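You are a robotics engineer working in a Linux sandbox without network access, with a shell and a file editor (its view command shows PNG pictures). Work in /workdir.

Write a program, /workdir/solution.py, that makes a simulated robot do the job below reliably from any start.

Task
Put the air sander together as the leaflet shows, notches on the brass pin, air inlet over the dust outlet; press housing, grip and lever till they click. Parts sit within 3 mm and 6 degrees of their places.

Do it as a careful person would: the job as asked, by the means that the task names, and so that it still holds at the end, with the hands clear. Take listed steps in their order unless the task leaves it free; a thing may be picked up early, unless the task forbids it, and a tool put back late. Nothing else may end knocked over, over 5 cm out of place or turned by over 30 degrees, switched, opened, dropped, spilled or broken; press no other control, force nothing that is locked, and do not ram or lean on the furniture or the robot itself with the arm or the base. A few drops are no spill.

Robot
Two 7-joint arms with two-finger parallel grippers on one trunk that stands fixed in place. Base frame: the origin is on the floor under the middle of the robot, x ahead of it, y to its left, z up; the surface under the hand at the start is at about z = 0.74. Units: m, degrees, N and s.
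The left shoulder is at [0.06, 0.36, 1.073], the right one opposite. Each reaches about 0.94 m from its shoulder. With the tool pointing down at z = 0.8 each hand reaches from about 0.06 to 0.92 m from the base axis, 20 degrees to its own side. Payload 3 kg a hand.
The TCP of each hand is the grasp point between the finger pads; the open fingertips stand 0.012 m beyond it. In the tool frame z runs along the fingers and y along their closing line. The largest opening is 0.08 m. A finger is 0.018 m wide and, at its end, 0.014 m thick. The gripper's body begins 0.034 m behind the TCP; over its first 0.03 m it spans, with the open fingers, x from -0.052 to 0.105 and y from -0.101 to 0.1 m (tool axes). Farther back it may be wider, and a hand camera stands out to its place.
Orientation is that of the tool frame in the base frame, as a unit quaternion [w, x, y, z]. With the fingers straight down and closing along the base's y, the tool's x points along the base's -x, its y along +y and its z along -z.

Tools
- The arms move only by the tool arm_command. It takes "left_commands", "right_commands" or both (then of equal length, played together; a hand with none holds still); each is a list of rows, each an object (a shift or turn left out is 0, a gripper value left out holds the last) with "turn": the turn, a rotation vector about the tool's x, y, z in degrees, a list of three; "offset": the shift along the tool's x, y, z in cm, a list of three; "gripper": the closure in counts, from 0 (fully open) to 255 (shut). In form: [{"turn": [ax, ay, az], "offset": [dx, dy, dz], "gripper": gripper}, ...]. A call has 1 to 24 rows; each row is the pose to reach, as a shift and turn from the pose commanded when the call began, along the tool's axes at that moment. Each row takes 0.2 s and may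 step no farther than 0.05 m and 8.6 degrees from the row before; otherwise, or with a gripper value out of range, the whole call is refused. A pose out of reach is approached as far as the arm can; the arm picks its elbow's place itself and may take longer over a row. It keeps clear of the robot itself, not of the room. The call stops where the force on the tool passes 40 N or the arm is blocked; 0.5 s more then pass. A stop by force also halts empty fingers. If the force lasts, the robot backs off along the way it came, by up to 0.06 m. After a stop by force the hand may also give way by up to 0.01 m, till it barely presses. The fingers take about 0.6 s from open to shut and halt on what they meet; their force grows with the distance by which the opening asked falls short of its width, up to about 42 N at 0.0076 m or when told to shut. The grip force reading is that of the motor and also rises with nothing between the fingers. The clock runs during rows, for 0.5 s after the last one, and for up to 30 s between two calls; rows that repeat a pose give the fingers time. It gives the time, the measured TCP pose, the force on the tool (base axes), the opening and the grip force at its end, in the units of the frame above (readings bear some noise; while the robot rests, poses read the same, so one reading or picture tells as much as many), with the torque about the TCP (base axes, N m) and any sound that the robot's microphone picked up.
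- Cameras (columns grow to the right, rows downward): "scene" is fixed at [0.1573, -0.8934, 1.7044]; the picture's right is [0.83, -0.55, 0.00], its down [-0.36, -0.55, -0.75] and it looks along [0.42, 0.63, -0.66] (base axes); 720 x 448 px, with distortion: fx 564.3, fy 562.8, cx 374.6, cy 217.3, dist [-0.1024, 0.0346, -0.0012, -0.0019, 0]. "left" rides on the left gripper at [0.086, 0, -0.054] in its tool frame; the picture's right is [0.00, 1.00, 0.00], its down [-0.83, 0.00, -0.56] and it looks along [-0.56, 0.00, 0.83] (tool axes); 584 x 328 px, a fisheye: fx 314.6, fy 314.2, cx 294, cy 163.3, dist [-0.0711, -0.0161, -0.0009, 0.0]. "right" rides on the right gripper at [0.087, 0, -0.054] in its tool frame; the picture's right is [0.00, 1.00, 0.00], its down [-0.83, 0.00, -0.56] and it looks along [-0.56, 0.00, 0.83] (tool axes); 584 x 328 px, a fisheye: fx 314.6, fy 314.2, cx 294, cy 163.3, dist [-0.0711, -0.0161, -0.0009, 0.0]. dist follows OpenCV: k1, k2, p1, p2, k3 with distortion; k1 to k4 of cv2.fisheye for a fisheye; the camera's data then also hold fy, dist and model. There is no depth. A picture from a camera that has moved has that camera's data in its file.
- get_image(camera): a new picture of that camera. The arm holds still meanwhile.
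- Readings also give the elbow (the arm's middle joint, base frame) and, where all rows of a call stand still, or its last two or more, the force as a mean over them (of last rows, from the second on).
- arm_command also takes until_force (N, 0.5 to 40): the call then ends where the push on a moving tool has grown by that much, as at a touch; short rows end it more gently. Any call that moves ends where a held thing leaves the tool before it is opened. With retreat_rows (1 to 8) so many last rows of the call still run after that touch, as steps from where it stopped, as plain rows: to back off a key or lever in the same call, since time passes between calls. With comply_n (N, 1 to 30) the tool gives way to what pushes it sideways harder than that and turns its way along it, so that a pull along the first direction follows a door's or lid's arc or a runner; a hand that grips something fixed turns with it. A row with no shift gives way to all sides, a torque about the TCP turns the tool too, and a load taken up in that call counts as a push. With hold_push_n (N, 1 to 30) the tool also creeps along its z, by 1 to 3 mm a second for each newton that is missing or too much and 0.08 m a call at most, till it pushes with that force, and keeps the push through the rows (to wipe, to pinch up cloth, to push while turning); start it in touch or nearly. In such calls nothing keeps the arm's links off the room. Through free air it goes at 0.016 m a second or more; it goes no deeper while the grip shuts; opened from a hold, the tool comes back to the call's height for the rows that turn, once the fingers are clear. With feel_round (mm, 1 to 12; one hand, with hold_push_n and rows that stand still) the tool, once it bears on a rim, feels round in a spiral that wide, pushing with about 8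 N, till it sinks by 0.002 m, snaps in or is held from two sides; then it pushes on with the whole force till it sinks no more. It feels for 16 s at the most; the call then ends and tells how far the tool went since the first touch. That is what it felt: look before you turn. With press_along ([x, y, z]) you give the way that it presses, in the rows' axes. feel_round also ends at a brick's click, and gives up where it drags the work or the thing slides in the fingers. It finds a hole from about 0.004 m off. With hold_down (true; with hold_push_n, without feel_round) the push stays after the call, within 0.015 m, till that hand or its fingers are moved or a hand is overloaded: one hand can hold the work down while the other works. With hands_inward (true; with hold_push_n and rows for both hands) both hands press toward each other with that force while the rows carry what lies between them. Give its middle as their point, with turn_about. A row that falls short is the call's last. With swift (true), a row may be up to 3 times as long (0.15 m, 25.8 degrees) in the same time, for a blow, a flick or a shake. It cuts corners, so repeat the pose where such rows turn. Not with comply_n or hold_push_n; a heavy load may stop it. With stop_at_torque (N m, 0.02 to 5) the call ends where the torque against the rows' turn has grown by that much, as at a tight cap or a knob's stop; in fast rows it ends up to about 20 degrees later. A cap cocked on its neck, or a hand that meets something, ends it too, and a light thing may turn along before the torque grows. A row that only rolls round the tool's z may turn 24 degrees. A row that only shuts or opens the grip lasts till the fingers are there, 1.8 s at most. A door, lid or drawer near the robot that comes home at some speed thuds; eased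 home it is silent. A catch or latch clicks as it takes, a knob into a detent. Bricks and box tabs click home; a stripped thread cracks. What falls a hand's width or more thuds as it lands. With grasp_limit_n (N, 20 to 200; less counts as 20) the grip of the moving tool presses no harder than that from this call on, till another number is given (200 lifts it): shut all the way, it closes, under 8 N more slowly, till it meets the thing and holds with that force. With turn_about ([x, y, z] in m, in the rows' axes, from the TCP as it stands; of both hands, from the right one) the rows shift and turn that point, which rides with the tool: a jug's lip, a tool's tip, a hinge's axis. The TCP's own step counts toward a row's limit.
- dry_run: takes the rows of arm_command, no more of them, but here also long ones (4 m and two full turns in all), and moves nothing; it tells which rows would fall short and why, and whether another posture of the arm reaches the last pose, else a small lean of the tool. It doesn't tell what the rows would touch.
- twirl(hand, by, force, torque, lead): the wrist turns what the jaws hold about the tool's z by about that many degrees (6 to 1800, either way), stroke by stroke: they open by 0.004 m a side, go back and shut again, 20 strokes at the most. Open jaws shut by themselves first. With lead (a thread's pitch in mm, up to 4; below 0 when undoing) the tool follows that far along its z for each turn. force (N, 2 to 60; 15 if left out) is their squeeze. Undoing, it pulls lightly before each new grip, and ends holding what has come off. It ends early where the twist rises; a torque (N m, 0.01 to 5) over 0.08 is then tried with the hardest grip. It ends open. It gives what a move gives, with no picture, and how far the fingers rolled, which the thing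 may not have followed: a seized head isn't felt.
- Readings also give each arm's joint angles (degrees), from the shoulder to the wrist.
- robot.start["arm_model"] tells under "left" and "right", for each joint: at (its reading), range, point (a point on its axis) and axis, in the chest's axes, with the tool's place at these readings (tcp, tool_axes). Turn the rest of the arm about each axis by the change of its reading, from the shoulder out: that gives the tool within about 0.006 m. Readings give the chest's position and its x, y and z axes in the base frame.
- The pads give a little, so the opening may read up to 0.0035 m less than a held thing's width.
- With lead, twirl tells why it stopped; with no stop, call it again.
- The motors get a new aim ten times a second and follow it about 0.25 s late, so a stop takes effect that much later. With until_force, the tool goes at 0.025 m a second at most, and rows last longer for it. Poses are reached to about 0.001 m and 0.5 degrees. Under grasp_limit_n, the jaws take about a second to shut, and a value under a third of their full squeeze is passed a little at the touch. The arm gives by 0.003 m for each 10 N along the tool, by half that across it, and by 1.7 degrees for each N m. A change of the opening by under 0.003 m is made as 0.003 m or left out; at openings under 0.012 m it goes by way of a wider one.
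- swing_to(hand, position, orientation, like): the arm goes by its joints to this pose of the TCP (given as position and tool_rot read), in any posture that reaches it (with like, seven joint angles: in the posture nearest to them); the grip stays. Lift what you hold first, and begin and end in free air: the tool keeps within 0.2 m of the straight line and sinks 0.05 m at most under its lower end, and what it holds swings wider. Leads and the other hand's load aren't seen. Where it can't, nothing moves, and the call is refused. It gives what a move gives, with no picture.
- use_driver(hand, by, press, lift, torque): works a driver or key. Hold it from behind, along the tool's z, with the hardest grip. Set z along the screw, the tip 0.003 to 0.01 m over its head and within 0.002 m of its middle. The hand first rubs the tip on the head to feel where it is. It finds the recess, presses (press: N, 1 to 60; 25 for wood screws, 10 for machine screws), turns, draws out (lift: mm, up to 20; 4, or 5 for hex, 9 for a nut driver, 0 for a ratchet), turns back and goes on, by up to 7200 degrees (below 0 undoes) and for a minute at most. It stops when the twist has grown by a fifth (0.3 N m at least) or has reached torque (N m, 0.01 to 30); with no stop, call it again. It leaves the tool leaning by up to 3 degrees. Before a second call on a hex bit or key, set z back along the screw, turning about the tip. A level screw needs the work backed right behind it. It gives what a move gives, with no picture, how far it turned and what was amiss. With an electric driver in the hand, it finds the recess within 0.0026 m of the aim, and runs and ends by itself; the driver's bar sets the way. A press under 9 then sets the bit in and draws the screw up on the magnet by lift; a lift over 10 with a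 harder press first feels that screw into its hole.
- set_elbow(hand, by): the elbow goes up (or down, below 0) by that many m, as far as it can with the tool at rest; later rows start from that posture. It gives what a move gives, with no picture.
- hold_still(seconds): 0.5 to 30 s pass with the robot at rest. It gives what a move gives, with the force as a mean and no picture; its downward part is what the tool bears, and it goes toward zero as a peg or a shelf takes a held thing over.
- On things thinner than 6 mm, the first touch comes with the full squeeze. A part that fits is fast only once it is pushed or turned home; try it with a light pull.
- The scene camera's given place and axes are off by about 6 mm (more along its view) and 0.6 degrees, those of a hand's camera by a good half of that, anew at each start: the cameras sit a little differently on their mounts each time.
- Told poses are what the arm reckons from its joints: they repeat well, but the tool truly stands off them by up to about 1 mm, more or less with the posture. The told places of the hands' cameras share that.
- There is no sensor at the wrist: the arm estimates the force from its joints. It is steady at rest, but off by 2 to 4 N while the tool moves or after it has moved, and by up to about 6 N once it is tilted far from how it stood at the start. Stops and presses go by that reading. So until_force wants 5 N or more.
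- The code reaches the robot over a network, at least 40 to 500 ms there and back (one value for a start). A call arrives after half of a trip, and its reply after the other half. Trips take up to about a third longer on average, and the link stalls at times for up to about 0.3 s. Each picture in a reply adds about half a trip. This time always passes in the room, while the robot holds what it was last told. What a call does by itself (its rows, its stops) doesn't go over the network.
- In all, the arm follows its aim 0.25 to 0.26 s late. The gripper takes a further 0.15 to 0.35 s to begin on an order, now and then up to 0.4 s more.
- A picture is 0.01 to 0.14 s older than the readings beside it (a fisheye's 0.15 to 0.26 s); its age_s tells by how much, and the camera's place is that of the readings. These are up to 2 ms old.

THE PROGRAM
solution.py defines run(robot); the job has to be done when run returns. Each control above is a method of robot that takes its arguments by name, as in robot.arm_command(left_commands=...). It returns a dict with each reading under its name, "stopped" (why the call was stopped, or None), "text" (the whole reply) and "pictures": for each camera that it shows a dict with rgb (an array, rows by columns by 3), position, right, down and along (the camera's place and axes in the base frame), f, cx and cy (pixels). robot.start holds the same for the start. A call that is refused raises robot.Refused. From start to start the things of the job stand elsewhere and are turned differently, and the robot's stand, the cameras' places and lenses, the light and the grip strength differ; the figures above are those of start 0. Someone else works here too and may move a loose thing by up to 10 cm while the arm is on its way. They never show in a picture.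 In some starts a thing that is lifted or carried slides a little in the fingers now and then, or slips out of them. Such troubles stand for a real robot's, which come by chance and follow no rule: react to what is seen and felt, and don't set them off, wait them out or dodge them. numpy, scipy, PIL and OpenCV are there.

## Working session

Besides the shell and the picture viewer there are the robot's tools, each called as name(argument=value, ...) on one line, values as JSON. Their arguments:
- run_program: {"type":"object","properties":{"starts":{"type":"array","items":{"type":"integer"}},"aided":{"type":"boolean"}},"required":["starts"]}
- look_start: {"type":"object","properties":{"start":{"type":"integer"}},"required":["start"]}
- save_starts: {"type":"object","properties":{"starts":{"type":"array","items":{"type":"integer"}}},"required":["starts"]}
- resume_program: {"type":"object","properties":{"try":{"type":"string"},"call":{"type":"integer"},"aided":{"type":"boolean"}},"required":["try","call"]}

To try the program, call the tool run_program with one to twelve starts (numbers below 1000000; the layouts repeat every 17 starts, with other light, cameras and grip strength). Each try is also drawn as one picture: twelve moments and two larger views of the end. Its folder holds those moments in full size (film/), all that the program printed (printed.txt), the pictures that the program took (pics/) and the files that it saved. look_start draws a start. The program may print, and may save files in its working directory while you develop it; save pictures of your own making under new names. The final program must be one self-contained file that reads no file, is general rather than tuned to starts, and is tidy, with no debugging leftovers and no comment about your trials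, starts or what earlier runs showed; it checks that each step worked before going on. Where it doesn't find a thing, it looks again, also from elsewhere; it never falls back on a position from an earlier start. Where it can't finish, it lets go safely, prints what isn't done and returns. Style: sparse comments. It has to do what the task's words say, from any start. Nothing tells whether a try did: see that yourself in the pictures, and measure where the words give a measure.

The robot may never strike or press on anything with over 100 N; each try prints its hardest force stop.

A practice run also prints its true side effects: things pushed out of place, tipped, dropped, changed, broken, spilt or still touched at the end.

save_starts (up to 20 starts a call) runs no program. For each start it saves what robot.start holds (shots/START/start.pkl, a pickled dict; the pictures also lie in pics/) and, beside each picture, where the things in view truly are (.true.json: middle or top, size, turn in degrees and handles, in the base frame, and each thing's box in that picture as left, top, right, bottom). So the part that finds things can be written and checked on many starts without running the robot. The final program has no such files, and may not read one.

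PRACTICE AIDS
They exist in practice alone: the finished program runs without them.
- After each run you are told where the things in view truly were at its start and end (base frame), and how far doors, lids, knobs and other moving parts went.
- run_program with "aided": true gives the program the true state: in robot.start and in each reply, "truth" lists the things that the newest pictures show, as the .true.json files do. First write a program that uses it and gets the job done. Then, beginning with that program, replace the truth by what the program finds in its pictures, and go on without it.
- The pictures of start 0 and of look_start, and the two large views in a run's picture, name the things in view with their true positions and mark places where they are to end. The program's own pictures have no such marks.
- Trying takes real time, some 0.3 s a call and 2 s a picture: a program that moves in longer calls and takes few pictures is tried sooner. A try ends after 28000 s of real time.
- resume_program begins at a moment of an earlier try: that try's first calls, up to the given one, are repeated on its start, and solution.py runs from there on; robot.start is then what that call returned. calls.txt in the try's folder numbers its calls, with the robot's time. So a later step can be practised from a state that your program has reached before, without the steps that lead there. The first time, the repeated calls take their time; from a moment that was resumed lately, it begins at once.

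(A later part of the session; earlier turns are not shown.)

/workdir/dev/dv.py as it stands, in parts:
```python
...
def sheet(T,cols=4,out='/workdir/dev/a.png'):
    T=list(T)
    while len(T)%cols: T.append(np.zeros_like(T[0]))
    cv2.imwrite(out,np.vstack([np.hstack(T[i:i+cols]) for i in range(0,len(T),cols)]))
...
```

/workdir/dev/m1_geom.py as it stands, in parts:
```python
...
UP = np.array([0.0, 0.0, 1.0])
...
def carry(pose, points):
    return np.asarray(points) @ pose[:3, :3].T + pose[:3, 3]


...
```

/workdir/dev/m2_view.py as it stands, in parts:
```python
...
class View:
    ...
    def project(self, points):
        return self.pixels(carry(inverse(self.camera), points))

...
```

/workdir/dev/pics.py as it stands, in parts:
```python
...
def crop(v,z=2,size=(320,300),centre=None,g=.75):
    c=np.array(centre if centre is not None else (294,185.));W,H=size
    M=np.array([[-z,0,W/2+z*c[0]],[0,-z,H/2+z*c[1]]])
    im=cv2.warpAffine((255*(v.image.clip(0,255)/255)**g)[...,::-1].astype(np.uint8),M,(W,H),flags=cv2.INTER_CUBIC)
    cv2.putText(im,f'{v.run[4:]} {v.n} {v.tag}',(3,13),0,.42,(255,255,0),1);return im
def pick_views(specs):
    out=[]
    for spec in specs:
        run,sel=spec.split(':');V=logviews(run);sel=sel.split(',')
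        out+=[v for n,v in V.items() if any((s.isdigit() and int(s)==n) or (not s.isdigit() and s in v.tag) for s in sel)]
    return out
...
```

run_program(starts=[0,3,6,7,8,9,10,11,12,13,14,15], aided=true)

```text
start 0: the program ran to its end; ended at 989 s after 551 calls; force stops 0; side effects: none; picture: runs/017_start0/film.png
truly, at the start (base frame, m): sander base middle [0.656, -0.051, 0.788], turned -99.0 degrees; end plate middle [0.563, 0.099, 0.745], turned -100.0 degrees; end plate middle [0.541, 0.342, 0.745], turned 62.0 degrees; motor cylinder middle [0.654, 0.23, 0.753], turned -79.0 degrees; slotted rotor middle [0.746, 0.102, 0.753], turned -36.0 degrees; rotor vane middle [0.789, -0.114, 0.759], turned -89.0 degrees; rotor vane middle [0.79, -0.154, 0.759], turned -89.0 degrees; rotor vane middle [0.791, -0.194, 0.759], turned -89.0 degrees; rotor vane middle [0.792, -0.234, 0.759], turned -89.0 degrees; rotor vane middle [0.792, -0.274, 0.759], turned -89.0 degrees; ball bearing middle [0.737, 0.24, 0.744], turned 42.0 degrees; sander housing middle [0.502, -0.186, 0.774], turned 83.0 degrees; palm grip middle [0.802, 0.321, 0.749], turned 60.0 degrees; throttle lever middle [0.832, -0.37, 0.746], turned 162.0 degrees; lever rest middle [0.7, -0.285, 0.747], turned -90.0 degrees; vane stand middle [0.791, -0.194, 0.747], turned -89.0 degrees
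truly, at the end (base frame, m): sander base middle [0.656, -0.051, 0.788], turned -99.0 degrees; sander housing middle [0.653, -0.068, 0.814], turned -99.0 degrees; palm grip middle [0.658, -0.04, 0.842], turned 50.0 degrees; throttle lever middle [0.655, -0.062, 0.852], turned -100.0 degrees
the sander is assembled
calls 551 clock 989.2

start 3: the program ran to its end; ended at 1269 s after 754 calls; force stops 0; side effects: none; picture: runs/017_start3/film.png
truly, at the start (base frame, m): sander base middle [0.507, 0.096, 0.788], turned -49.0 degrees; end plate middle [0.799, 0.305, 0.745], turned -41.0 degrees; end plate middle [0.566, 0.25, 0.745], turned -25.0 degrees; motor cylinder middle [0.646, 0.044, 0.753], turned 97.0 degrees; slotted rotor middle [0.485, 0.319, 0.753], turned 104.0 degrees; rotor vane middle [0.751, -0.129, 0.759], turned -89.0 degrees; rotor vane middle [0.751, -0.169, 0.759], turned -89.0 degrees; rotor vane middle [0.751, -0.209, 0.759], turned -89.0 degrees; rotor vane middle [0.752, -0.249, 0.759], turned -89.0 degrees; rotor vane middle [0.752, -0.289, 0.759], turned -89.0 degrees; ball bearing middle [0.639, 0.131, 0.744], turned 48.0 degrees; sander housing middle [0.7, -0.041, 0.774], turned -4.0 degrees; palm grip middle [0.741, 0.211, 0.749], turned -156.0 degrees; throttle lever middle [0.614, -0.205, 0.746], turned 101.0 degrees; lever rest middle [0.65, -0.285, 0.747], turned -90.0 degrees; vane stand middle [0.751, -0.209, 0.747], turned -89.0 degrees
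truly, at the end (base frame, m): sander base middle [0.504, 0.098, 0.788], turned -55.0 degrees; sander housing middle [0.514, 0.085, 0.814], turned -55.0 degrees; palm grip middle [0.497, 0.108, 0.842], turned -166.0 degrees; throttle lever middle [0.51, 0.09, 0.852], turned -54.0 degrees
the cylinder has slipped out of the fingers
the cylinder does not go on
the cylinder has slipped out of the fingers
the vane has slid in the fingers
the vane has slid in the fingers
the sander is assembled
calls 754 clock 1269.0

start 6: the program ran to its end; ended at 884 s after 451 calls; force stops 0; side effects: none; picture: runs/017_start6/film.png
truly, at the start (base frame, m): sander base middle [0.653, 0.038, 0.788], turned -84.0 degrees; end plate middle [0.768, 0.02, 0.745], turned -166.0 degrees; end plate middle [0.492, 0.168, 0.745], turned 178.0 degrees; motor cylinder middle [0.734, 0.191, 0.753], turned 32.0 degrees; slotted rotor middle [0.587, 0.179, 0.753], turned -70.0 degrees; rotor vane middle [0.83, -0.053, 0.759], turned -88.0 degrees; rotor vane middle [0.831, -0.093, 0.759], turned -88.0 degrees; rotor vane middle [0.832, -0.133, 0.759], turned -88.0 degrees; rotor vane middle [0.833, -0.173, 0.759], turned -88.0 degrees; rotor vane middle [0.834, -0.213, 0.759], turned -88.0 degrees; ball bearing middle [0.713, 0.377, 0.744], turned -119.0 degrees; sander housing middle [0.705, -0.126, 0.774], turned -108.0 degrees; palm grip middle [0.832, 0.316, 0.749], turned -171.0 degrees; throttle lever middle [0.575, -0.202, 0.746], turned -104.0 degrees; lever rest middle [0.75, -0.235, 0.747], turned -90.0 degrees; vane stand middle [0.832, -0.133, 0.747], turned -88.0 degrees
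truly, at the end (base frame, m): sander base middle [0.653, 0.038, 0.788], turned -84.0 degrees; end plate middle [0.768, 0.02, 0.745], turned -166.0 degrees; end plate middle [0.651, 0.049, 0.785], turned -85.0 degrees; motor cylinder middle [0.653, 0.05, 0.803], turned -84.0 degrees; slotted rotor middle [0.652, 0.05, 0.803], turned -12.0 degrees; rotor vane middle [0.758, -0.082, 0.745], turned 159.0 degrees; ball bearing middle [0.713, 0.377, 0.744], turned -119.0 degrees; sander housing middle [0.612, -0.457, 0.774], turned -135.0 degrees; palm grip middle [0.832, 0.316, 0.749], turned -171.0 degrees; throttle lever middle [0.575, -0.202, 0.746], turned -104.0 degrees
no vane can be found
not fitted: vane 5, upper end plate, bearing, housing, palm grip, lever
calls 451 clock 884.1

start 7: the program ran to its end; ended at 3154 s after 1812 calls; force stops 0; side effects: none; picture: runs/017_start7/film.png
truly, at the start (base frame, m): sander base middle [0.529, -0.007, 0.788], turned 4.0 degrees; end plate middle [0.542, 0.243, 0.745], turned 11.0 degrees; end plate middle [0.522, 0.114, 0.745], turned 76.0 degrees; motor cylinder middle [0.677, 0.107, 0.753], turned 123.0 degrees; slotted rotor middle [0.675, 0.266, 0.753], turned -123.0 degrees; rotor vane middle [0.793, -0.157, 0.759], turned -82.0 degrees; rotor vane middle [0.799, -0.197, 0.759], turned -82.0 degrees; rotor vane middle [0.804, -0.236, 0.759], turned -82.0 degrees; rotor vane middle [0.81, -0.276, 0.759], turned -82.0 degrees; rotor vane middle [0.816, -0.315, 0.759], turned -82.0 degrees; ball bearing middle [0.753, 0.138, 0.744], turned 29.0 degrees; sander housing middle [0.549, -0.181, 0.774], turned 152.0 degrees; palm grip middle [0.587, 0.392, 0.749], turned 93.0 degrees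; throttle lever middle [0.673, 0.02, 0.746], turned -114.0 degrees; lever rest middle [0.7, -0.285, 0.747], turned -90.0 degrees; vane stand middle [0.804, -0.236, 0.747], turned -82.0 degrees
truly, at the end (base frame, m): sander base middle [0.533, -0.012, 0.788], turned 4.0 degrees; sander housing middle [0.55, -0.011, 0.814], turned 4.0 degrees; palm grip middle [0.464, 0.213, 0.749], turned 45.0 degrees; throttle lever middle [0.673, 0.02, 0.746], turned -114.0 degrees
the vane 4 does not go on
the vane has slipped out of the fingers
the bearing has slipped out of the fingers
the palm grip does not go on
the palm grip does not go on
the palm grip does not go on
the palm grip does not go on
the palm grip does not go on
the palm grip does not go on
the palm grip does not go on
the palm grip does not go on
the palm grip does not go on
the palm grip does not go on
the palm grip does not go on
the palm grip does not go on
the palm grip does not go on
the palm grip does not go on
the palm grip does not go on
the palm grip does not go on
it has not worked after many tries
not fitted: palm grip, lever
calls 1812 clock 3154.1

start 8: the program ran to its end; ended at 2669 s after 1652 calls; force stops 0; side effects: none; picture: runs/017_start8/film.png
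truly, at the start (base frame, m): sander base middle [0.63, 0.027, 0.788], turned -73.0 degrees; end plate middle [0.37, 0.348, 0.745], turned 38.0 degrees; end plate middle [0.441, 0.155, 0.745], turned -171.0 degrees; motor cylinder middle [0.496, 0.071, 0.753], turned 149.0 degrees; slotted rotor middle [0.581, -0.178, 0.753], turned -72.0 degrees; rotor vane middle [0.682, -0.108, 0.759], turned -90.0 degrees; rotor vane middle [0.682, -0.148, 0.759], turned -90.0 degrees; rotor vane middle [0.682, -0.188, 0.759], turned -90.0 degrees; rotor vane middle [0.683, -0.228, 0.759], turned -90.0 degrees; rotor vane middle [0.683, -0.268, 0.759], turned -90.0 degrees; ball bearing middle [0.584, 0.423, 0.744], turned 67.0 degrees; sander housing middle [0.412, 0.022, 0.774], turned 88.0 degrees; palm grip middle [0.571, 0.303, 0.749], turned -135.0 degrees; throttle lever middle [0.727, -0.386, 0.746], turned 20.0 degrees; lever rest middle [0.6, -0.285, 0.747], turned -90.0 degrees; vane stand middle [0.682, -0.188, 0.747], turned -90.0 degrees
truly, at the end (base frame, m): sander base middle [0.631, 0.028, 0.788], turned -73.0 degrees; end plate middle [0.628, 0.039, 0.785], turned -73.0 degrees; end plate middle [0.441, 0.155, 0.745], turned -171.0 degrees; motor cylinder middle [0.627, 0.039, 0.803], turned -72.0 degrees; slotted rotor middle [0.628, 0.04, 0.803], turned -68.0 degrees; rotor vane middle [0.633, 0.027, 0.803], turned -71.0 degrees; rotor vane middle [0.64, 0.04, 0.803], turned 1.0 degrees; rotor vane middle [0.619, 0.032, 0.803], turned -141.0 degrees; rotor vane middle [0.464, -0.245, 0.753], turned -135.0 degrees; rotor vane middle [0.683, -0.268, 0.759], turned -90.0 degrees; ball bearing middle [0.584, 0.423, 0.744], turned 67.0 degrees; sander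 housing middle [0.412, 0.022, 0.774], turned 88.0 degrees; palm grip middle [0.571, 0.303, 0.749], turned -135.0 degrees; throttle lever middle [0.727, -0.386, 0.746], turned 20.0 degrees; lever rest middle [0.6, -0.285, 0.747], turned -90.0 degrees
the vane 3 does not go on
the vane 3 does not go on
the vane 3 does not go on
the vane 3 does not go on
the vane 3 does not go on
the vane 3 does not go on
the vane 3 does not go on
the vane 3 does not go on
the vane 3 does not go on
the vane 3 does not go on
the vane 3 does not go on
the vane 3 does not go on
the vane 3 does not go on
the vane 3 does not go on
the vane 3 does not go on
it has not worked after many tries
not fitted: vane 3, vane 4, vane 5, upper end plate, bearing, housing, palm grip, lever
calls 1652 clock 2668.9

start 9: the program ran to its end; ended at 2111 s after 1366 calls; force stops 0; side effects: none; picture: runs/017_start9/film.png
truly, at the start (base frame, m): sander base middle [0.531, -0.077, 0.788], turned -85.0 degrees; end plate middle [0.503, 0.184, 0.745], turned 126.0 degrees; end plate middle [0.411, 0.241, 0.745], turned 82.0 degrees; motor cylinder middle [0.691, -0.043, 0.753], turned -9.0 degrees; slotted rotor middle [0.669, 0.117, 0.753], turned 26.0 degrees; rotor vane middle [0.689, -0.188, 0.759], turned -88.0 degrees; rotor vane middle [0.69, -0.228, 0.759], turned -88.0 degrees; rotor vane middle [0.692, -0.268, 0.759], turned -88.0 degrees; rotor vane middle [0.693, -0.308, 0.759], turned -88.0 degrees; rotor vane middle [0.695, -0.348, 0.759], turned -88.0 degrees; ball bearing middle [0.576, 0.246, 0.744], turned -126.0 degrees; sander housing middle [0.572, -0.234, 0.774], turned 130.0 degrees; palm grip middle [0.583, 0.08, 0.749], turned 148.0 degrees; throttle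 lever middle [0.777, -0.31, 0.746], turned -13.0 degrees; lever rest middle [0.6, -0.335, 0.747], turned -90.0 degrees; vane stand middle [0.692, -0.268, 0.747], turned -88.0 degrees
truly, at the end (base frame, m): sander base middle [0.531, -0.076, 0.788], turned -85.0 degrees; end plate middle [0.503, 0.184, 0.745], turned 126.0 degrees; end plate middle [0.53, -0.065, 0.785], turned -85.0 degrees; motor cylinder middle [0.532, -0.064, 0.803], turned -82.0 degrees; slotted rotor middle [0.53, -0.065, 0.803], turned 71.0 degrees; rotor vane middle [0.435, 0.006, 0.745], turned -177.0 degrees; rotor vane middle [0.546, -0.065, 0.803], turned -3.0 degrees; rotor vane middle [0.52, -0.072, 0.803], turned -146.0 degrees; ball bearing middle [0.576, 0.246, 0.744], turned -126.0 degrees; sander housing middle [0.572, -0.234, 0.774], turned 130.0 degrees; palm grip middle [0.583, 0.08, 0.749], turned 148.0 degrees; throttle lever middle [0.777, -0.31, 0.746], turned -13.0 degrees; lever rest middle [0.6, -0.335, 0.747], turned -90.0 degrees
the vane 1 does not go on
the vane 1 does not go on
the vane 1 does not go on
the vane 1 does not go on
the vane 1 does not go on
the vane 1 does not go on
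the vane has slid in the fingers
the vane 1 does not go on
the vane has slipped out of the fingers
the vane 2 does not go on
the vane has slipped out of the fingers
solution.py:1786: UserWarning: Gimbal lock detected. Setting third angle to zero since it is not possible to uniquely determine all angles.
  args=' '.join(brief(x) for x in a[method:])
the vane is not to be seen in the other hand
no vane can be found
not fitted: vane 5, upper end plate, bearing, housing, palm grip, lever
calls 1366 clock 2111.2

start 10: the program ran to its end; ended at 2682 s after 1702 calls; force stops 0; side effects: none; picture: runs/017_start10/film.png
truly, at the start (base frame, m): sander base middle [0.474, 0.075, 0.788], turned -162.0 degrees; end plate middle [0.522, 0.235, 0.745], turned 128.0 degrees; end plate middle [0.634, 0.304, 0.745], turned 8.0 degrees; motor cylinder middle [0.72, 0.318, 0.753], turned -93.0 degrees; slotted rotor middle [0.395, 0.372, 0.753], turned 9.0 degrees; rotor vane middle [0.679, -0.028, 0.759], turned -85.0 degrees; rotor vane middle [0.683, -0.068, 0.759], turned -85.0 degrees; rotor vane middle [0.687, -0.108, 0.759], turned -85.0 degrees; rotor vane middle [0.69, -0.148, 0.759], turned -85.0 degrees; rotor vane middle [0.694, -0.188, 0.759], turned -85.0 degrees; ball bearing middle [0.675, 0.401, 0.744], turned -149.0 degrees; sander housing middle [0.682, 0.1, 0.774], turned -100.0 degrees; palm grip middle [0.549, 0.425, 0.749], turned 107.0 degrees; throttle lever middle [0.669, -0.279, 0.746], turned 80.0 degrees; lever rest middle [0.6, -0.235, 0.747], turned -90.0 degrees; vane stand middle [0.687, -0.108, 0.747], turned -85.0 degrees
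truly, at the end (base frame, m): sander base middle [0.476, 0.073, 0.788], turned -161.0 degrees; sander housing middle [0.46, 0.068, 0.814], turned -161.0 degrees; palm grip middle [0.586, 0.283, 0.749], turned 102.0 degrees; throttle lever middle [0.669, -0.279, 0.746], turned 80.0 degrees
the vane 1 does not go on
the vane has slipped out of the fingers
the palm grip does not go on
the palm grip does not go on
the palm grip does not go on
the palm grip does not go on
the palm grip does not go on
the grip has slipped out of the fingers
the palm grip does not go on
the palm grip does not go on
the palm grip does not go on
the palm grip does not go on
the palm grip does not go on
the palm grip does not go on
the palm grip does not go on
the palm grip does not go on
the palm grip does not go on
the palm grip does not go on
it has not worked after many tries
not fitted: palm grip, lever
calls 1702 clock 2682.1

start 11: the program ran to its end; ended at 1241 s after 757 calls; force stops 0; side effects: none; picture: runs/017_start11/film.png
truly, at the start (base frame, m): sander base middle [0.552, 0.019, 0.788], turned 27.0 degrees; end plate middle [0.818, 0.286, 0.745], turned 91.0 degrees; end plate middle [0.46, 0.153, 0.745], turned 172.0 degrees; motor cylinder middle [0.688, 0.259, 0.753], turned 97.0 degrees; slotted rotor middle [0.642, 0.156, 0.753], turned 120.0 degrees; rotor vane middle [0.774, -0.01, 0.759], turned -73.0 degrees; rotor vane middle [0.786, -0.048, 0.759], turned -73.0 degrees; rotor vane middle [0.797, -0.086, 0.759], turned -73.0 degrees; rotor vane middle [0.809, -0.125, 0.759], turned -73.0 degrees; rotor vane middle [0.821, -0.163, 0.759], turned -73.0 degrees; ball bearing middle [0.704, 0.166, 0.744], turned 154.0 degrees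; sander housing middle [0.479, -0.123, 0.774], turned -172.0 degrees; palm grip middle [0.587, 0.407, 0.749], turned 143.0 degrees; throttle lever middle [0.871, -0.332, 0.746], turned 38.0 degrees; lever rest middle [0.7, -0.285, 0.747], turned -90.0 degrees; vane stand middle [0.797, -0.086, 0.747], turned -73.0 degrees
truly, at the end (base frame, m): sander base middle [0.552, 0.019, 0.788], turned 27.0 degrees; end plate middle [0.818, 0.286, 0.745], turned 91.0 degrees; end plate middle [0.542, 0.014, 0.785], turned 27.0 degrees; motor cylinder middle [0.542, 0.013, 0.803], turned 27.0 degrees; slotted rotor middle [0.542, 0.013, 0.803], turned 32.0 degrees; rotor vane middle [0.553, 0.02, 0.803], turned -148.0 degrees; rotor vane middle [0.439, 0.236, 0.745], turned 9.0 degrees; ball bearing middle [0.704, 0.166, 0.744], turned 154.0 degrees; sander housing middle [0.479, -0.123, 0.774], turned -172.0 degrees; palm grip middle [0.587, 0.407, 0.749], turned 143.0 degrees; throttle lever middle [0.871, -0.332, 0.746], turned 38.0 degrees
the cylinder is not where it was
the vane 3 does not go on
the vane 3 does not go on
the vane 3 does not go on
the vane has slipped out of the fingers
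no vane can be found
not fitted: vane 4, vane 5, upper end plate, bearing, housing, palm grip, lever
calls 757 clock 1240.4

start 12: the program ran to its end; ended at 2832 s after 1720 calls; force stops 0; side effects: none; picture: runs/017_start12/film.png
truly, at the start (base frame, m): sander base middle [0.607, -0.075, 0.788], turned 178.0 degrees; end plate middle [0.496, 0.106, 0.745], turned -156.0 degrees; end plate middle [0.744, 0.016, 0.745], turned 126.0 degrees; motor cylinder middle [0.71, 0.144, 0.753], turned 126.0 degrees; slotted rotor middle [0.789, 0.25, 0.753], turned -115.0 degrees; rotor vane middle [0.762, -0.063, 0.759], turned -92.0 degrees; rotor vane middle [0.761, -0.103, 0.759], turned -92.0 degrees; rotor vane middle [0.759, -0.143, 0.759], turned -92.0 degrees; rotor vane middle [0.758, -0.183, 0.759], turned -92.0 degrees; rotor vane middle [0.756, -0.223, 0.759], turned -92.0 degrees; ball bearing middle [0.58, 0.056, 0.744], turned 143.0 degrees; sander housing middle [0.658, -0.222, 0.774], turned -1.0 degrees; palm grip middle [0.479, 0.279, 0.749], turned 131.0 degrees; throttle lever middle [0.442, -0.257, 0.746], turned 8.0 degrees; lever rest middle [0.7, -0.335, 0.747], turned -90.0 degrees; vane stand middle [0.759, -0.143, 0.747], turned -92.0 degrees
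truly, at the end (base frame, m): sander base middle [0.607, -0.074, 0.788], turned 178.0 degrees; end plate middle [0.619, -0.075, 0.785], turned 177.0 degrees; end plate middle [0.744, 0.016, 0.745], turned 126.0 degrees; motor cylinder middle [0.62, -0.072, 0.803], turned 174.0 degrees; slotted rotor middle [0.619, -0.074, 0.803], turned -119.0 degrees; rotor vane middle [0.464, 0.092, 0.753], turned -90.0 degrees; rotor vane middle [0.757, -0.223, 0.759], turned -92.0 degrees; ball bearing middle [0.58, 0.056, 0.744], turned 143.0 degrees; sander housing middle [0.658, -0.222, 0.774], turned -1.0 degrees; palm grip middle [0.479, 0.279, 0.749], turned 131.0 degrees; throttle lever middle [0.442, -0.257, 0.746], turned 8.0 degrees
the vane 3 does not go on
the vane 3 does not go on
the vane 3 does not go on
the vane 3 does not go on
the vane 3 does not go on
the vane 3 does not go on
the vane 3 does not go on
the vane 3 does not go on
the vane 3 does not go on
the vane 3 does not go on
the vane 3 does not go on
the vane 3 does not go on
the vane 3 does not go on
the vane 3 does not go on
the vane 3 does not go on
it has not worked after many tries
not fitted: vane 3, vane 4, vane 5, upper end plate, bearing, housing, palm grip, lever
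calls 1720 clock 2832.2

start 13: the program ran to its end; ended at 1262 s after 769 calls; force stops 0; side effects: none; picture: runs/017_start13/film.png
truly, at the start (base frame, m): sander base middle [0.581, -0.029, 0.788], turned -176.0 degrees; end plate middle [0.429, 0.094, 0.745], turned -142.0 degrees; end plate middle [0.411, -0.002, 0.745], turned 150.0 degrees; motor cylinder middle [0.628, 0.264, 0.753], turned -72.0 degrees; slotted rotor middle [0.595, -0.225, 0.753], turned 45.0 degrees; rotor vane middle [0.706, -0.143, 0.759], turned -99.0 degrees; rotor vane middle [0.699, -0.182, 0.759], turned -99.0 degrees; rotor vane middle [0.693, -0.222, 0.759], turned -99.0 degrees; rotor vane middle [0.687, -0.261, 0.759], turned -99.0 degrees; rotor vane middle [0.68, -0.301, 0.759], turned -99.0 degrees; ball bearing middle [0.416, 0.16, 0.744], turned -133.0 degrees; sander housing middle [0.419, -0.294, 0.774], turned 114.0 degrees; palm grip middle [0.468, 0.287, 0.749], turned 103.0 degrees; throttle lever middle [0.38, -0.161, 0.746], turned 97.0 degrees; lever rest middle [0.6, -0.335, 0.747], turned -90.0 degrees; vane stand middle [0.693, -0.222, 0.747], turned -99.0 degrees
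truly, at the end (base frame, m): sander base middle [0.581, -0.029, 0.788], turned -176.0 degrees; end plate middle [0.593, -0.028, 0.785], turned -176.0 degrees; end plate middle [0.411, -0.002, 0.745], turned 150.0 degrees; motor cylinder middle [0.592, -0.028, 0.803], turned -175.0 degrees; slotted rotor middle [0.592, -0.029, 0.803], turned 27.0 degrees; rotor vane middle [0.591, -0.016, 0.803], turned -81.0 degrees; rotor vane middle [0.581, -0.027, 0.803], turned 171.0 degrees; rotor vane middle [0.595, -0.117, 0.753], turned -171.0 degrees; rotor vane middle [0.587, -0.04, 0.803], turned -117.0 degrees; rotor vane middle [0.602, -0.037, 0.803], turned -45.0 degrees; ball bearing middle [0.416, 0.16, 0.744], turned -133.0 degrees; sander housing middle [0.419, -0.294, 0.774], turned 114.0 degrees; palm grip middle [0.468, 0.287, 0.749], turned 103.0 degrees; throttle lever middle [0.38, -0.161, 0.746], turned 97.0 degrees; lever rest middle [0.6, -0.335, 0.747], turned -90.0 degrees
the vane has slipped out of the fingers
the vane 1 does not go on
the vane 1 does not go on
the vane 1 does not go on
the vane has slipped out of the fingers
the vane has slipped out of the fingers
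the vane 5 cannot be reached
the vane 5 cannot be reached
the vane 5 cannot be reached
the vane 5 cannot be reached
the vane 5 cannot be reached
the vane 5 cannot be reached
the vane 5 cannot be reached
the vane 5 cannot be reached
the vane 5 cannot be reached
the vane 5 cannot be reached
the vane 5 cannot be reached
the vane 5 cannot be reached
the vane 5 cannot be reached
the vane 5 cannot be reached
the vane 5 cannot be reached
the vane 5 cannot be reached
it has not worked after many tries
not fitted: vane 5, upper end plate, bearing, housing, palm grip, lever
calls 769 clock 1261.6

start 14: the program ran to its end; ended at 328 s after 229 calls; force stops 0; side effects: none; picture: runs/017_start14/film.png
truly, at the start (base frame, m): sander base middle [0.675, -0.044, 0.788], turned -103.0 degrees; end plate middle [0.646, 0.106, 0.745], turned 151.0 degrees; end plate middle [0.801, 0.011, 0.745], turned 36.0 degrees; motor cylinder middle [0.901, 0.27, 0.753], turned 105.0 degrees; slotted rotor middle [0.857, 0.092, 0.753], turned 51.0 degrees; rotor vane middle [0.825, -0.191, 0.759], turned -81.0 degrees; rotor vane middle [0.831, -0.231, 0.759], turned -81.0 degrees; rotor vane middle [0.837, -0.27, 0.759], turned -81.0 degrees; rotor vane middle [0.843, -0.31, 0.759], turned -81.0 degrees; rotor vane middle [0.85, -0.349, 0.759], turned -81.0 degrees; ball bearing middle [0.738, 0.071, 0.744], turned -4.0 degrees; sander housing middle [0.656, -0.23, 0.774], turned 57.0 degrees; palm grip middle [0.563, 0.151, 0.749], turned -178.0 degrees; throttle lever middle [0.641, -0.402, 0.746], turned 124.0 degrees; lever rest middle [0.75, -0.385, 0.747], turned -90.0 degrees; vane stand middle [0.837, -0.27, 0.747], turned -81.0 degrees
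truly, at the end (base frame, m): sander base middle [0.675, -0.044, 0.788], turned -103.0 degrees; end plate middle [0.677, -0.033, 0.785], turned -103.0 degrees; end plate middle [0.801, 0.011, 0.745], turned 36.0 degrees; motor cylinder middle [0.901, 0.27, 0.753], turned 105.0 degrees; slotted rotor middle [0.678, -0.033, 0.803], turned 41.0 degrees; rotor vane middle [0.825, -0.191, 0.759], turned -81.0 degrees; rotor vane middle [0.831, -0.231, 0.759], turned -81.0 degrees; rotor vane middle [0.837, -0.27, 0.759], turned -81.0 degrees; rotor vane middle [0.843, -0.31, 0.759], turned -81.0 degrees; rotor vane middle [0.85, -0.349, 0.759], turned -81.0 degrees; ball bearing middle [0.738, 0.071, 0.744], turned -4.0 degrees; sander housing middle [0.656, -0.23, 0.774], turned 57.0 degrees; palm grip middle [0.563, 0.151, 0.749], turned -178.0 degrees; throttle lever middle [0.641, -0.402, 0.746], turned 124.0 degrees
the cylinder cannot be reached
the cylinder cannot be reached
the cylinder cannot be reached
the cylinder cannot be reached
the cylinder cannot be reached
the cylinder cannot be reached
the cylinder cannot be reached
the cylinder cannot be reached
the cylinder cannot be reached
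the cylinder cannot be reached
the cylinder cannot be reached
the cylinder cannot be reached
the cylinder cannot be reached
the cylinder cannot be reached
the cylinder cannot be reached
the cylinder cannot be reached
it has not worked after many tries
not fitted: cylinder, vane 1, vane 2, vane 3, vane 4, vane 5, upper end plate, bearing, housing, palm grip, lever
calls 229 clock 327.8

start 15: the program ran to its end; ended at 988 s after 600 calls; force stops 0; side effects: none; picture: runs/017_start15/film.png
truly, at the start (base frame, m): sander base middle [0.698, 0.005, 0.788], turned -93.0 degrees; end plate middle [0.548, -0.017, 0.745], turned -145.0 degrees; end plate middle [0.723, 0.219, 0.745], turned 156.0 degrees; motor cylinder middle [0.617, 0.261, 0.753], turned -70.0 degrees; slotted rotor middle [0.56, 0.055, 0.753], turned 88.0 degrees; rotor vane middle [0.827, -0.112, 0.759], turned -85.0 degrees; rotor vane middle [0.83, -0.152, 0.759], turned -85.0 degrees; rotor vane middle [0.833, -0.192, 0.759], turned -85.0 degrees; rotor vane middle [0.837, -0.231, 0.759], turned -85.0 degrees; rotor vane middle [0.84, -0.271, 0.759], turned -85.0 degrees; ball bearing middle [0.835, 0.07, 0.744], turned -122.0 degrees; sander housing middle [0.609, -0.173, 0.774], turned 114.0 degrees; palm grip middle [0.739, 0.336, 0.749], turned 12.0 degrees; throttle lever middle [0.631, -0.33, 0.746], turned -12.0 degrees; lever rest middle [0.75, -0.285, 0.747], turned -90.0 degrees; vane stand middle [0.833, -0.192, 0.747], turned -85.0 degrees
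truly, at the end (base frame, m): sander base middle [0.698, 0.005, 0.788], turned -93.0 degrees; end plate middle [0.698, 0.016, 0.785], turned -92.0 degrees; end plate middle [0.723, 0.219, 0.745], turned 156.0 degrees; motor cylinder middle [0.699, 0.017, 0.803], turned -93.0 degrees; slotted rotor middle [0.698, 0.016, 0.803], turned 124.0 degrees; rotor vane middle [0.697, 0.004, 0.803], turned -93.0 degrees; rotor vane middle [0.829, -0.131, 0.747], turned 71.0 degrees; rotor vane middle [0.706, 0.027, 0.803], turned 50.0 degrees; rotor vane middle [0.686, 0.013, 0.803], turned -164.0 degrees; ball bearing middle [0.835, 0.07, 0.744], turned -122.0 degrees; sander housing middle [0.609, -0.173, 0.774], turned 114.0 degrees; palm grip middle [0.739, 0.336, 0.749], turned 12.0 degrees; throttle lever middle [0.631, -0.33, 0.746], turned -12.0 degrees
the vane 2 cannot be reached
the vane has slipped out of the fingers
solution.py:1786: UserWarning: Gimbal lock detected. Setting third angle to zero since it is not possible to uniquely determine all angles.
  args=' '.join(brief(x) for x in a[method:])
the hand met something on its way to the vane
the hand met something on its way to the vane
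the hand met something on its way to the vane
the vane 5 cannot be reached
the vane 5 cannot be reached
the vane 5 cannot be reached
the vane 5 cannot be reached
the vane 5 cannot be reached
the vane 5 cannot be reached
the vane 5 cannot be reached
the vane 5 cannot be reached
the vane 5 cannot be reached
the vane 5 cannot be reached
the vane 5 cannot be reached
the vane 5 cannot be reached
the vane 5 cannot be reached
the vane 5 cannot be reached
the vane 5 cannot be reached
the vane 5 cannot be reached
it has not worked after many tries
not fitted: vane 5, upper end plate, bearing, housing, palm grip, lever
calls 600 clock 988.4
```

```bash
cd /workdir/runs; sed -n '/advance vane 2/,$p' 017_start8/trace.txt | cut -c1-150 | head -130
```

```text
 218  > advance vane 2
 218   > find vane
 218    > inspect vane[684.19 -150.61 746.30 | 90.9 0.0 0.0]
 223        settle vane -> ([680.52 -146.80 746.30 | 90.9 0.0 0.0] 1.00)
 223    = inspect  -> True
 223   = find  -> vane[680.52 -146.80 746.30 | 90.9 0.0 0.0]
 223   > pick vane[680.52 -146.80 746.30 | 90.9 0.0 0.0] right Grip([-3.00 0.00 29.50 | 0.0 0.0 0.0] 180)
 227       settle vane -> ([681.86 -147.93 746.30 | 91.2 0.0 0.0] 0.87)
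 227       foot [681.86 -147.93 746.30 | 91.2 0.0 0.0] -> [681.86 -147.93 746.30 | 91.2 0.0 0.0]
 230    = lower 2.50 7 [0. 0. 1.] -> 0.27
 232   > insert right vane 2 180
 232    > aim_point right vane 2 180
 238       fit <lambda> view238 d [0.19 0.01 0.00 | 0.0 0.0 0.0] 1.00
 238       fit base_edges view238 d [0.35 0.24 0.00 | 0.2 0.0 0.0] 1.00
 238       fit rotor_edges view238 d [-0.12 0.02 0.00 | -0.4 0.0 0.0] 1.00
 238    = aim_point  -> [639.52 38.64 790.00 | 179.1 0.0 0.0]
 241    = lower 1.00 7 -> 0.60
 241    > let_go right
 243  = advance  -> False
 243  > advance vane 2
 243   > examine vane 2
 244      fit base_edges view244 d [0.04 -0.05 0.00 | 0.0 0.0 0.0] 1.00
 244      fit fitted_edges view244 d [0.00 0.00 0.00 | 0.0 0.0 0.0] 0.00
 248      fit base_edges view248 d [-0.35 0.05 0.00 | -0.2 0.0 0.0] 1.00
 248      fit fitted_edges view248 d [-0.01 -0.08 -0.82 | 0.0 0.0 0.0] 0.87
 248   = examine  -> [638.41 37.81 790.18 | -1.0 0.0 0.0]
 248  = advance  -> True
 248  > advance vane 3
 248   > find vane
 248    > inspect vane[683.42 -190.49 746.30 | 90.9 0.0 0.0]
 253        settle vane -> ([681.26 -186.67 746.30 | 90.8 0.0 0.0] 1.00)
 253    = inspect  -> True
 253   = find  -> vane[681.26 -186.67 746.30 | 90.8 0.0 0.0]
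 253   > pick vane[681.26 -186.67 746.30 | 90.8 0.0 0.0] right Grip([-3.00 0.00 29.50 | 0.0 0.0 0.0] 180)
 257       settle vane -> ([682.03 -187.60 746.30 | 90.8 0.0 0.0] 0.81)
 257       foot [682.03 -187.60 746.30 | 90.8 0.0 0.0] -> [682.03 -187.60 746.30 | 90.8 0.0 0.0]
 260    = lower 2.50 7 [0. 0. 1.] -> 0.17
 262   > insert right vane 3 180
 262    > aim_point right vane 3 180
 268       fit <lambda> view268 d [0.05 0.02 -0.00 | 0.0 0.0 0.0] 1.00
 268       fit base_edges view268 d [-0.00 -0.26 0.00 | -0.0 0.0 0.0] 1.00
 268       fit rotor_edges view268 d [0.07 -0.28 0.00 | -2.4 0.0 0.0] 1.00
 268    = aim_point  -> [614.97 31.90 790.00 | 32.5 0.0 0.0]
 271    = lower 1.00 7 -> 0.20
 271    > let_go right
 273  = advance  -> False
 273  > advance vane 3
 273   > examine vane 3
 274      fit base_edges view274 d [-0.22 0.26 0.00 | -0.0 0.0 0.0] 1.00
 274      fit fitted_edges view274 d [0.00 0.00 0.00 | 0.0 0.0 0.0] 0.00
 278      fit base_edges view278 d [0.14 -0.17 0.00 | 0.1 0.0 0.0] 1.00
 278      fit fitted_edges view278 d [-0.13 0.02 1.13 | 0.1 0.0 0.0] 0.60
 282      fit base_edges view282 d [0.08 0.25 0.00 | -0.1 0.0 0.0] 0.99
 282      fit fitted_edges view282 d [-0.12 -0.03 0.71 | 0.0 0.0 0.0] 0.53
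 282   > search vane [0.63 0.04 0.74]
 289   > find vane
 289    > inspect vane[683.67 -229.37 746.30 | 90.9 0.0 0.0]
 292        settle vane -> ([681.81 -226.81 746.30 | 90.9 0.0 0.0] 1.00)
 292    = inspect  -> True
 292   = find  -> vane[681.81 -226.81 746.30 | 90.9 0.0 0.0]
 292   > pick vane[681.81 -226.81 746.30 | 90.9 0.0 0.0] right Grip([-3.00 0.00 29.50 | 0.0 0.0 0.0] 180)
 296       settle vane -> ([682.48 -227.79 746.30 | 90.8 0.0 0.0] 0.71)
 296       foot [682.48 -227.79 746.30 | 90.8 0.0 0.0] -> [682.48 -227.79 746.30 | 90.8 0.0 0.0]
 300    = lower 2.50 7 [0. 0. 1.] -> 0.27
 302   > insert right vane 3 180
 302    > aim_point right vane 3 180
 308       fit <lambda> view308 d [0.34 0.00 0.00 | 0.0 0.0 0.0] 1.00
 308       fit base_edges view308 d [-0.21 -0.16 0.00 | -0.0 0.0 0.0] 1.00
 308       fit rotor_edges view308 d [-0.01 0.03 0.00 | -0.5 0.0 0.0] 1.00
 308    = aim_point  -> [615.05 32.26 790.00 | 32.1 0.0 0.0]
 313       ! stopped in row 8 (right hand): the force on the tool changed by as much as was asked; the commanded pose now lies on the row's line, as f
 313    = lower 1.00 7 -> 14.10
 314    > aim_point right vane 3 180
 316       fit <lambda> view316 d [0.03 0.04 -0.00 | 0.0 0.0 0.0] 1.00
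 316       fit base_edges view316 d [0.08 0.11 0.00 | -0.1 0.0 0.0] 1.00
 316       fit rotor_edges view316 d [0.08 -0.12 0.00 | 0.1 0.0 0.0] 1.00
 316    = aim_point  -> [615.08 32.11 790.00 | 32.1 0.0 0.0]
 319       ! stopped in row 8 (right hand): the force on the tool changed by as much as was asked; the commanded pose now lies on the row's line, as f
 319    = lower 1.00 7 -> 14.20
 320    > aim_point right vane 3 180
 322       fit <lambda> view322 d [0.03 0.01 -0.00 | 0.0 0.0 0.0] 1.00
 322       fit base_edges view322 d [-0.13 -0.02 0.00 | 0.1 0.0 0.0] 1.00
 322       fit rotor_edges view322 d [0.02 0.10 0.00 | 0.9 0.0 0.0] 1.00
 322    = aim_point  -> [615.25 32.06 790.00 | 33.0 0.0 0.0]
 329       ! stopped in row 8 (right hand): the force on the tool changed by as much as was asked; the commanded pose now lies on the row's line, as f
 329    = lower 1.00 7 -> 14.30
 330    > aim_point right vane 3 180
 332       fit <lambda> view332 d [-0.03 0.00 -0.00 | 0.0 0.0 0.0] 1.00
 332       fit base_edges view332 d [0.27 0.02 0.00 | 0.0 0.0 0.0] 1.00
 332       fit rotor_edges view332 d [-0.08 0.37 0.00 | 0.2 0.0 0.0] 1.00
 332    = aim_point  -> [615.71 31.95 790.00 | 33.2 0.0 0.0]
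 336       ! stopped in row 9 (right hand): the force on the tool changed by as much as was asked; the commanded pose now lies on the row's line, as f
 336    = lower 1.00 7 -> 14.40
 337    > aim_point right vane 3 180
 339       fit <lambda> view339 d [0.02 0.01 -0.00 | 0.0 0.0 0.0] 1.00
 339       fit base_edges view339 d [-0.19 0.34 0.00 | -0.0 0.0 0.0] 1.00
 339       fit rotor_edges view339 d [-0.51 0.10 0.00 | 1.2 0.0 0.0] 1.00
 339    = aim_point  -> [616.09 32.52 790.00 | 34.4 0.0 0.0]
 347       ! stopped in row 8 (right hand): the force on the tool changed by as much as was asked; the commanded pose now lies on the row's line, as f
 347    = lower 1.00 7 -> 14.20
 348    > aim_point right vane 3 180
 350       fit <lambda> view350 d [-0.03 -0.00 -0.00 | 0.0 0.0 0.0] 1.00
 350       fit base_edges view350 d [0.20 0.03 0.00 | 0.0 0.0 0.0] 1.00
 350       fit rotor_edges view350 d [-0.07 0.14 0.00 | 0.2 0.0 0.0] 1.00
 350    = aim_point  -> [616.32 32.40 790.00 | 34.7 0.0 0.0]
 354       ! stopped in row 8 (right hand): the force on the tool changed by as much as was asked; the commanded pose now lies on the row's line, as f
 354    = lower 1.00 7 -> 14.20
 355    > aim_point right vane 3 180
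 357       fit <lambda> view357 d [0.00 0.00 -0.00 | 0.0 0.0 0.0] 1.00
 357       fit base_edges view357 d [-0.28 0.09 0.00 | 0.2 0.0 0.0] 1.00
 357       fit rotor_edges view357 d [-0.22 0.40 0.00 | -0.2 0.0 0.0] 1.00
 357    = aim_point  -> [616.64 33.03 790.00 | 34.6 0.0 0.0]
 361       ! stopped in row 8 (right hand): the force on the tool changed by as much as was asked; the commanded pose now lies on the row's line, as f
 361    = lower 1.00 7 -> 14.30
 363    > aim_point right vane 3 180
 365       fit <lambda> view365 d [0.00 0.00 -0.00 | 0.0 0.0 0.0] 1.00
 365       fit base_edges view365 d [0.02 -0.17 0.00 | -0.1 0.0 0.0] 1.00
 365       fit rotor_edges view365 d [0.12 -0.24 0.00 | 0.2 0.0 0.0] 1.00
 365    = aim_point  -> [616.31 32.76 790.00 | 34.7 0.0 0.0]
 371       ! stopped in row 9 (right hand): the force on the tool changed by as much as was asked; the commanded pose now lies on the row's line, as f
 371    = lower 1.00 7 -> 14.20
 372   X insert Trouble('the vane 3 does not go on')
 372  X advance Trouble('the vane 3 does not go on')
 372  > put_aside right
 377      ! stopped in row 19 (right hand): the force on the tool changed by as much as was asked; the commanded pose now lies on the row's line, as f
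 377   = lower 1.00 6 -> 5.00
 377   > let_go right
 379  > advance vane 3
 379   > find vane
 379    > inspect vane[464.00 -244.00 740.00 | 45.0 0.0 0.0]
```

```bash
cd /workdir/dev; cat pics.py calls.py moves.py dv.py exp.sh
```

```text
import sys
from dv import *
def logviews(run,cals=None):
    L=pickle.load(open(f'/workdir/runs/{run}/log.pkl','rb'));V={}
    for l in L:
        if l['kind']=='pic' and l['cam']!='scene':
            h=l['cam'];m=l.get('mounting',np.zeros(6)) if cals is None else cals[h]
            v=View(l['pic'],np.array(l['state'][h+'_position'])-l.get('dz',0)*UP,l['state'][h+'_opening'],m);v.tag=l['tag'];v.side=h;v.n=l['n'];v.truth=l.get('truth');v.run=run
            for k in('base','stack','load','loose'): setattr(v,k,l.get(k))
            V[l['n']]=v
    return V
def crop(v,z=2,size=(320,300),centre=None,g=.75):
    c=np.array(centre if centre is not None else (294,185.));W,H=size
    M=np.array([[-z,0,W/2+z*c[0]],[0,-z,H/2+z*c[1]]])
    im=cv2.warpAffine((255*(v.image.clip(0,255)/255)**g)[...,::-1].astype(np.uint8),M,(W,H),flags=cv2.INTER_CUBIC)
    cv2.putText(im,f'{v.run[4:]} {v.n} {v.tag}',(3,13),0,.42,(255,255,0),1);return im
def pick_views(specs):
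    out=[]
    for spec in specs:
        run,sel=spec.split(':');V=logviews(run);sel=sel.split(',')
        out+=[v for n,v in V.items() if any((s.isdigit() and int(s)==n) or (not s.isdigit() and s in v.tag) for s in sel)]
    return out
if __name__=='__main__':
    z=float(sys.argv[1]);cols=int(sys.argv[2]);vs=pick_views(sys.argv[3:])
    W=1600//cols
    sheet([crop(v,z,(W,min(int(W*.95),int(328*z))),(294,164 if W*.95>=328*z else 180)) for v in vs[:24]],cols)
import sys
from dv import *
L=pickle.load(open(f'/workdir/runs/{sys.argv[1]}/log.pkl','rb'));a,b=int(sys.argv[2]),int(sys.argv[3])
for l in L:
    if a<=l['n']<=b:
        if l['kind']=='pic': print(l['n'],'pic',l['cam'],l['tag']);continue
        k=l['args'];h=k.get('hand') or ('left' if 'left_commands' in k else 'right');r=l['reply'];w,x,y,z=r[h+'_tool_rot']
        P=frame(Rotation.from_quat([x,y,z,w]).as_matrix(),r[h+'_position'])@DOWN
        ex=[t for t in r['text'].split('\n') if not t.startswith(('left_','right_','clock','chest')) and 'joints allow' not in t]
        print(l['n'],l['kind'][:5],h[0],r['clock'],show(P),r[h+'_force'],r[h+'_opening'],r[h+'_joint angles'] if len(sys.argv)>4 else '',{x:y for x,y in k.items() if 'commands' not in x and l['kind']!='swing_to'} or '',*ex)
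# lists the jumps of things' true places between pictures
import sys,pickle,numpy as np,glob
for run in sys.argv[1:]:
    L=pickle.load(open(f'{run}/log.pkl','rb'));seen={};out=[]
    for l in L:
        if l['kind']!='pic' or not l.get('truth'): continue
        for t in l['truth']:
            c=np.array(t['centre']);h=l['state'].get(l['cam']+'_position')
            if h is None or np.linalg.norm(c-h)<.06 or (c[2]>.78 and t['name']!='sander base'): continue
            k=seen.setdefault(t['name'],[]);d=[np.linalg.norm(c-x) for x in k]
            if not k or min(d)>.0055 or (t['tilt']>25 and min(d)>.001):
                if k and l['n']>30: out.append(f"{l['n']} {l['tag'].split('/')[-1]} {t['name']} {t['centre']} tilt {t['tilt']} d {min(d)*1e3:.0f}")
                k.append(c)
    print(run.split('/')[-1],'; '.join(out))
import pickle,sys,os,json
sys.path.insert(0,'/workdir/dev')
for m in ('m1_geom','m2_view','m3_parts','m4_find','m5_arm','m6_plan','m7_job'):
    if os.path.exists(f'/workdir/dev/{m}.py'): exec(compile(open(f'/workdir/dev/{m}.py').read(),m+'.py','exec'))
from scipy.optimize import least_squares
np.set_printoptions(suppress=True,linewidth=200,precision=2)
def oldcal(x):
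    return np.r_[(DOWN@MOUNT)[:3,:3].T@x[:3],x[3:6]]
def loadv(run,start):
    L=pickle.load(open(f'/workdir/runs/{run}/log.pkl','rb'));V=[]
    cal={h:oldcal(np.load(f'/workdir/dev/cal_005_start{start}_{h}.npy')) for h in HANDS}
    for l in L:
        h=l['cam']
        v=View(l['pic'],l['state'][h+'_position'],l['state'][h+'_opening'],cal[h]);v.tag=l['tag'];v.side=h;v.state=l['state'];V.append(v)
    return V
def overlay(v,items,z=3,size=None,hidden=(),label=None,g=.75):
    pts=[];allp=[]
    mask=v.unhidden(hidden,v.clear)
    for shape,pose in items:
        e,p,n=lay_over(v,shape,pose,mask)
        if len(e):
            f,w=trace(v,e,p,n,2);pts.append((p,f,w,n));allp.append(p)
    c=(np.vstack(allp).min(0)+np.vstack(allp).max(0))/2 if allp else np.array([292,164.])
    W,H=size or (480,400)
    if z is None: z=min(5,min(W/(np.ptp(np.vstack(allp)[:,0])+24),H/(np.ptp(np.vstack(allp)[:,1])+24))) if allp else 1
    M=np.array([[-z,0,W/2+z*c[0]],[0,-z,H/2+z*c[1]]])
    im=255*(v.image.clip(0,255)/255)**g;im=im*np.where(mask,1,.6)[...,None]
    im=cv2.warpAffine(im[...,::-1].astype(np.uint8),M,(W,H),flags=cv2.INTER_CUBIC)
    for p,f,w,n in pts:
        for a,b,ww,nn in zip(p,f,w,n):
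            q=M@np.r_[a,1];ok=ww>.25 and abs((b-a)@nn)<1.2
            cv2.circle(im,(int(q[0]*16),int(q[1]*16)),18,(0,255,255) if ok else (255,0,255),-1,cv2.LINE_AA,4)
    if label: cv2.putText(im,label,(3,13),0,.45,(255,255,255),1)
    return im
def sheet(T,cols=4,out='/workdir/dev/a.png'):
    T=list(T)
    while len(T)%cols: T.append(np.zeros_like(T[0]))
    cv2.imwrite(out,np.vstack([np.hstack(T[i:i+cols]) for i in range(0,len(T),cols)]))
def show(p): 
    e=Rotation.from_matrix(p[:3,:3]).as_euler('ZYX',degrees=True)
    return f'[{p[0,3]*1e3:.2f} {p[1,3]*1e3:.2f} {p[2,3]*1e3:.2f} | {e[0]:.1f} {e[1]:.1f} {e[2]:.1f}]'
def dimfit(make,dims,groups,sig=2.,reaches=(8,5,3,3,2,2,2),psig=(5,5,.3,0,0,5)):
    """make(dims)->shape ; groups: list of (pose, views[,hidden]); joint fit of dims and poses"""
    names=list(dims);d0=np.array([dims[n] for n in names],float);d=d0.copy()
    X=np.zeros((len(groups),6));ps=np.r_[np.array(psig[:3])*MM,np.radians(psig[3:])]
    for reach in reaches:
        sh=make(dict(zip(names,d)));J=[];R=[];Wt=[]
        shs=[make(dict(zip(names,d+.05*np.eye(len(d))[k]))) for k in range(len(d))]
        for gi,g in enumerate(groups):
            P=g[0]@nudge(X[gi])
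            for v in g[1]:
                mask=v.unhidden(g[2],v.clear) if len(g)>2 else v.clear
                e,p,n=lay_over(v,sh,P,mask)
                if not len(e): continue
                f,w=trace(v,e,p,n,reach);r=((p-f)*n).sum(1);j=np.zeros((len(e),len(d)+X.size))
                for k,s2 in enumerate(shs):
                    e2,p2,n2=lay_over(v,s2,P,mask)
                    i=np.linalg.norm(p[:,None]-p2,axis=2).argmin(1)
                    j[:,k]=np.clip(((p2[i]-p)*n2[i]).sum(1)/.05,-8,8)*(np.linalg.norm(p2[i]-p,axis=1)<4)*((n2[i]*n).sum(1)>.95)
                for k in range(6):
                    j[:,len(d)+6*gi+k]=((v.project(carry(g[0]@nudge(X[gi]+1e-5*np.eye(6)[k]),e[:,:3]))-p)*n).sum(1)/1e-5
                J.append(j);R.append(r);Wt.append(w)
        J=np.vstack(J);R=np.concatenate(R);Wt=np.concatenate(Wt)
        pull=np.r_[np.full(len(d),1/sig**2),np.tile(1/np.maximum(ps,1e-9)**2,len(groups))];x=np.r_[d-d0,X.ravel()];dx=np.zeros(len(x))
        for it in range(5):
            w=Wt/(1+((R+J@dx)/max(.5,reach/4))**2)
            dx=-np.linalg.solve(J.T@(J*w[:,None])+np.diag(pull),J.T@(w*R)+pull*x)
        d+=dx[:len(d)];X+=dx[len(d):].reshape(-1,6)
    print({n:round(float(a),2) for n,a in zip(names,d)},'med',np.median(abs(R)).round(2))
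    P=[g[0]@nudge(x) for g,x in zip(groups,X)]
    for p in P: print('  ',show(p))
    return make(dict(zip(names,d))),P
#!/bin/bash
cd /workdir/dev
cat m1_geom.py m2_view.py m3_parts.py m4_find.py m5_arm.py m6_plan.py m7_job.py $1 tail_dev.py > /workdir/solution.py
```

```bash
cd /workdir/dev; cat > e1.py <<'E'
import sys
from pics import *
def at(v,P,z=5,size=(320,260)):
    return crop(v,z,size,v.project(np.array([P]))[0])
if __name__=='__main__':
    vs=pick_views(sys.argv[1:])
    sheet([at(v,carry(v.base,UP*.076)) for v in vs[:25]],5)
E
python3 e1.py 017_start8:244,248,274,278,282,308,316 017_start12:examine; grep -n "examine vane\|fitted_edges\|search" ../runs/017_start12/trace.txt | head -30
```

```text
45: 110      fit fitted_edges view110 d [0.14 0.28 0.41 | 0.0 0.2 -0.0] 1.00
69: 149      fit fitted_edges view149 d [0.01 0.04 0.06 | 0.1 -0.0 -0.0] 0.97
97: 188      fit fitted_edges view188 d [0.20 0.03 0.36 | -0.1 0.1 0.1] 0.80
120: 223   > examine vane 1
122: 224      fit fitted_edges view224 d [0.00 0.00 0.00 | 0.0 0.0 0.0] 0.00
124: 228      fit fitted_edges view228 d [0.06 -0.02 0.09 | -0.0 0.0 0.0] 0.85
147: 259   > examine vane 2
149: 260      fit fitted_edges view260 d [0.00 0.00 0.00 | 0.0 0.0 0.0] 0.00
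151: 264      fit fitted_edges view264 d [-0.12 -0.04 0.03 | -0.1 0.0 0.0] 0.85
174: 293   > examine vane 3
176: 294      fit fitted_edges view294 d [0.00 0.00 0.00 | 0.0 0.0 0.0] 0.00
178: 298      fit fitted_edges view298 d [0.05 0.01 -0.16 | -0.1 0.0 0.0] 0.60
180: 309      fit fitted_edges view309 d [0.00 0.00 0.00 | 0.0 0.0 0.0] 0.00
181: 309   > search vane [ 0.62 -0.07  0.74]
```

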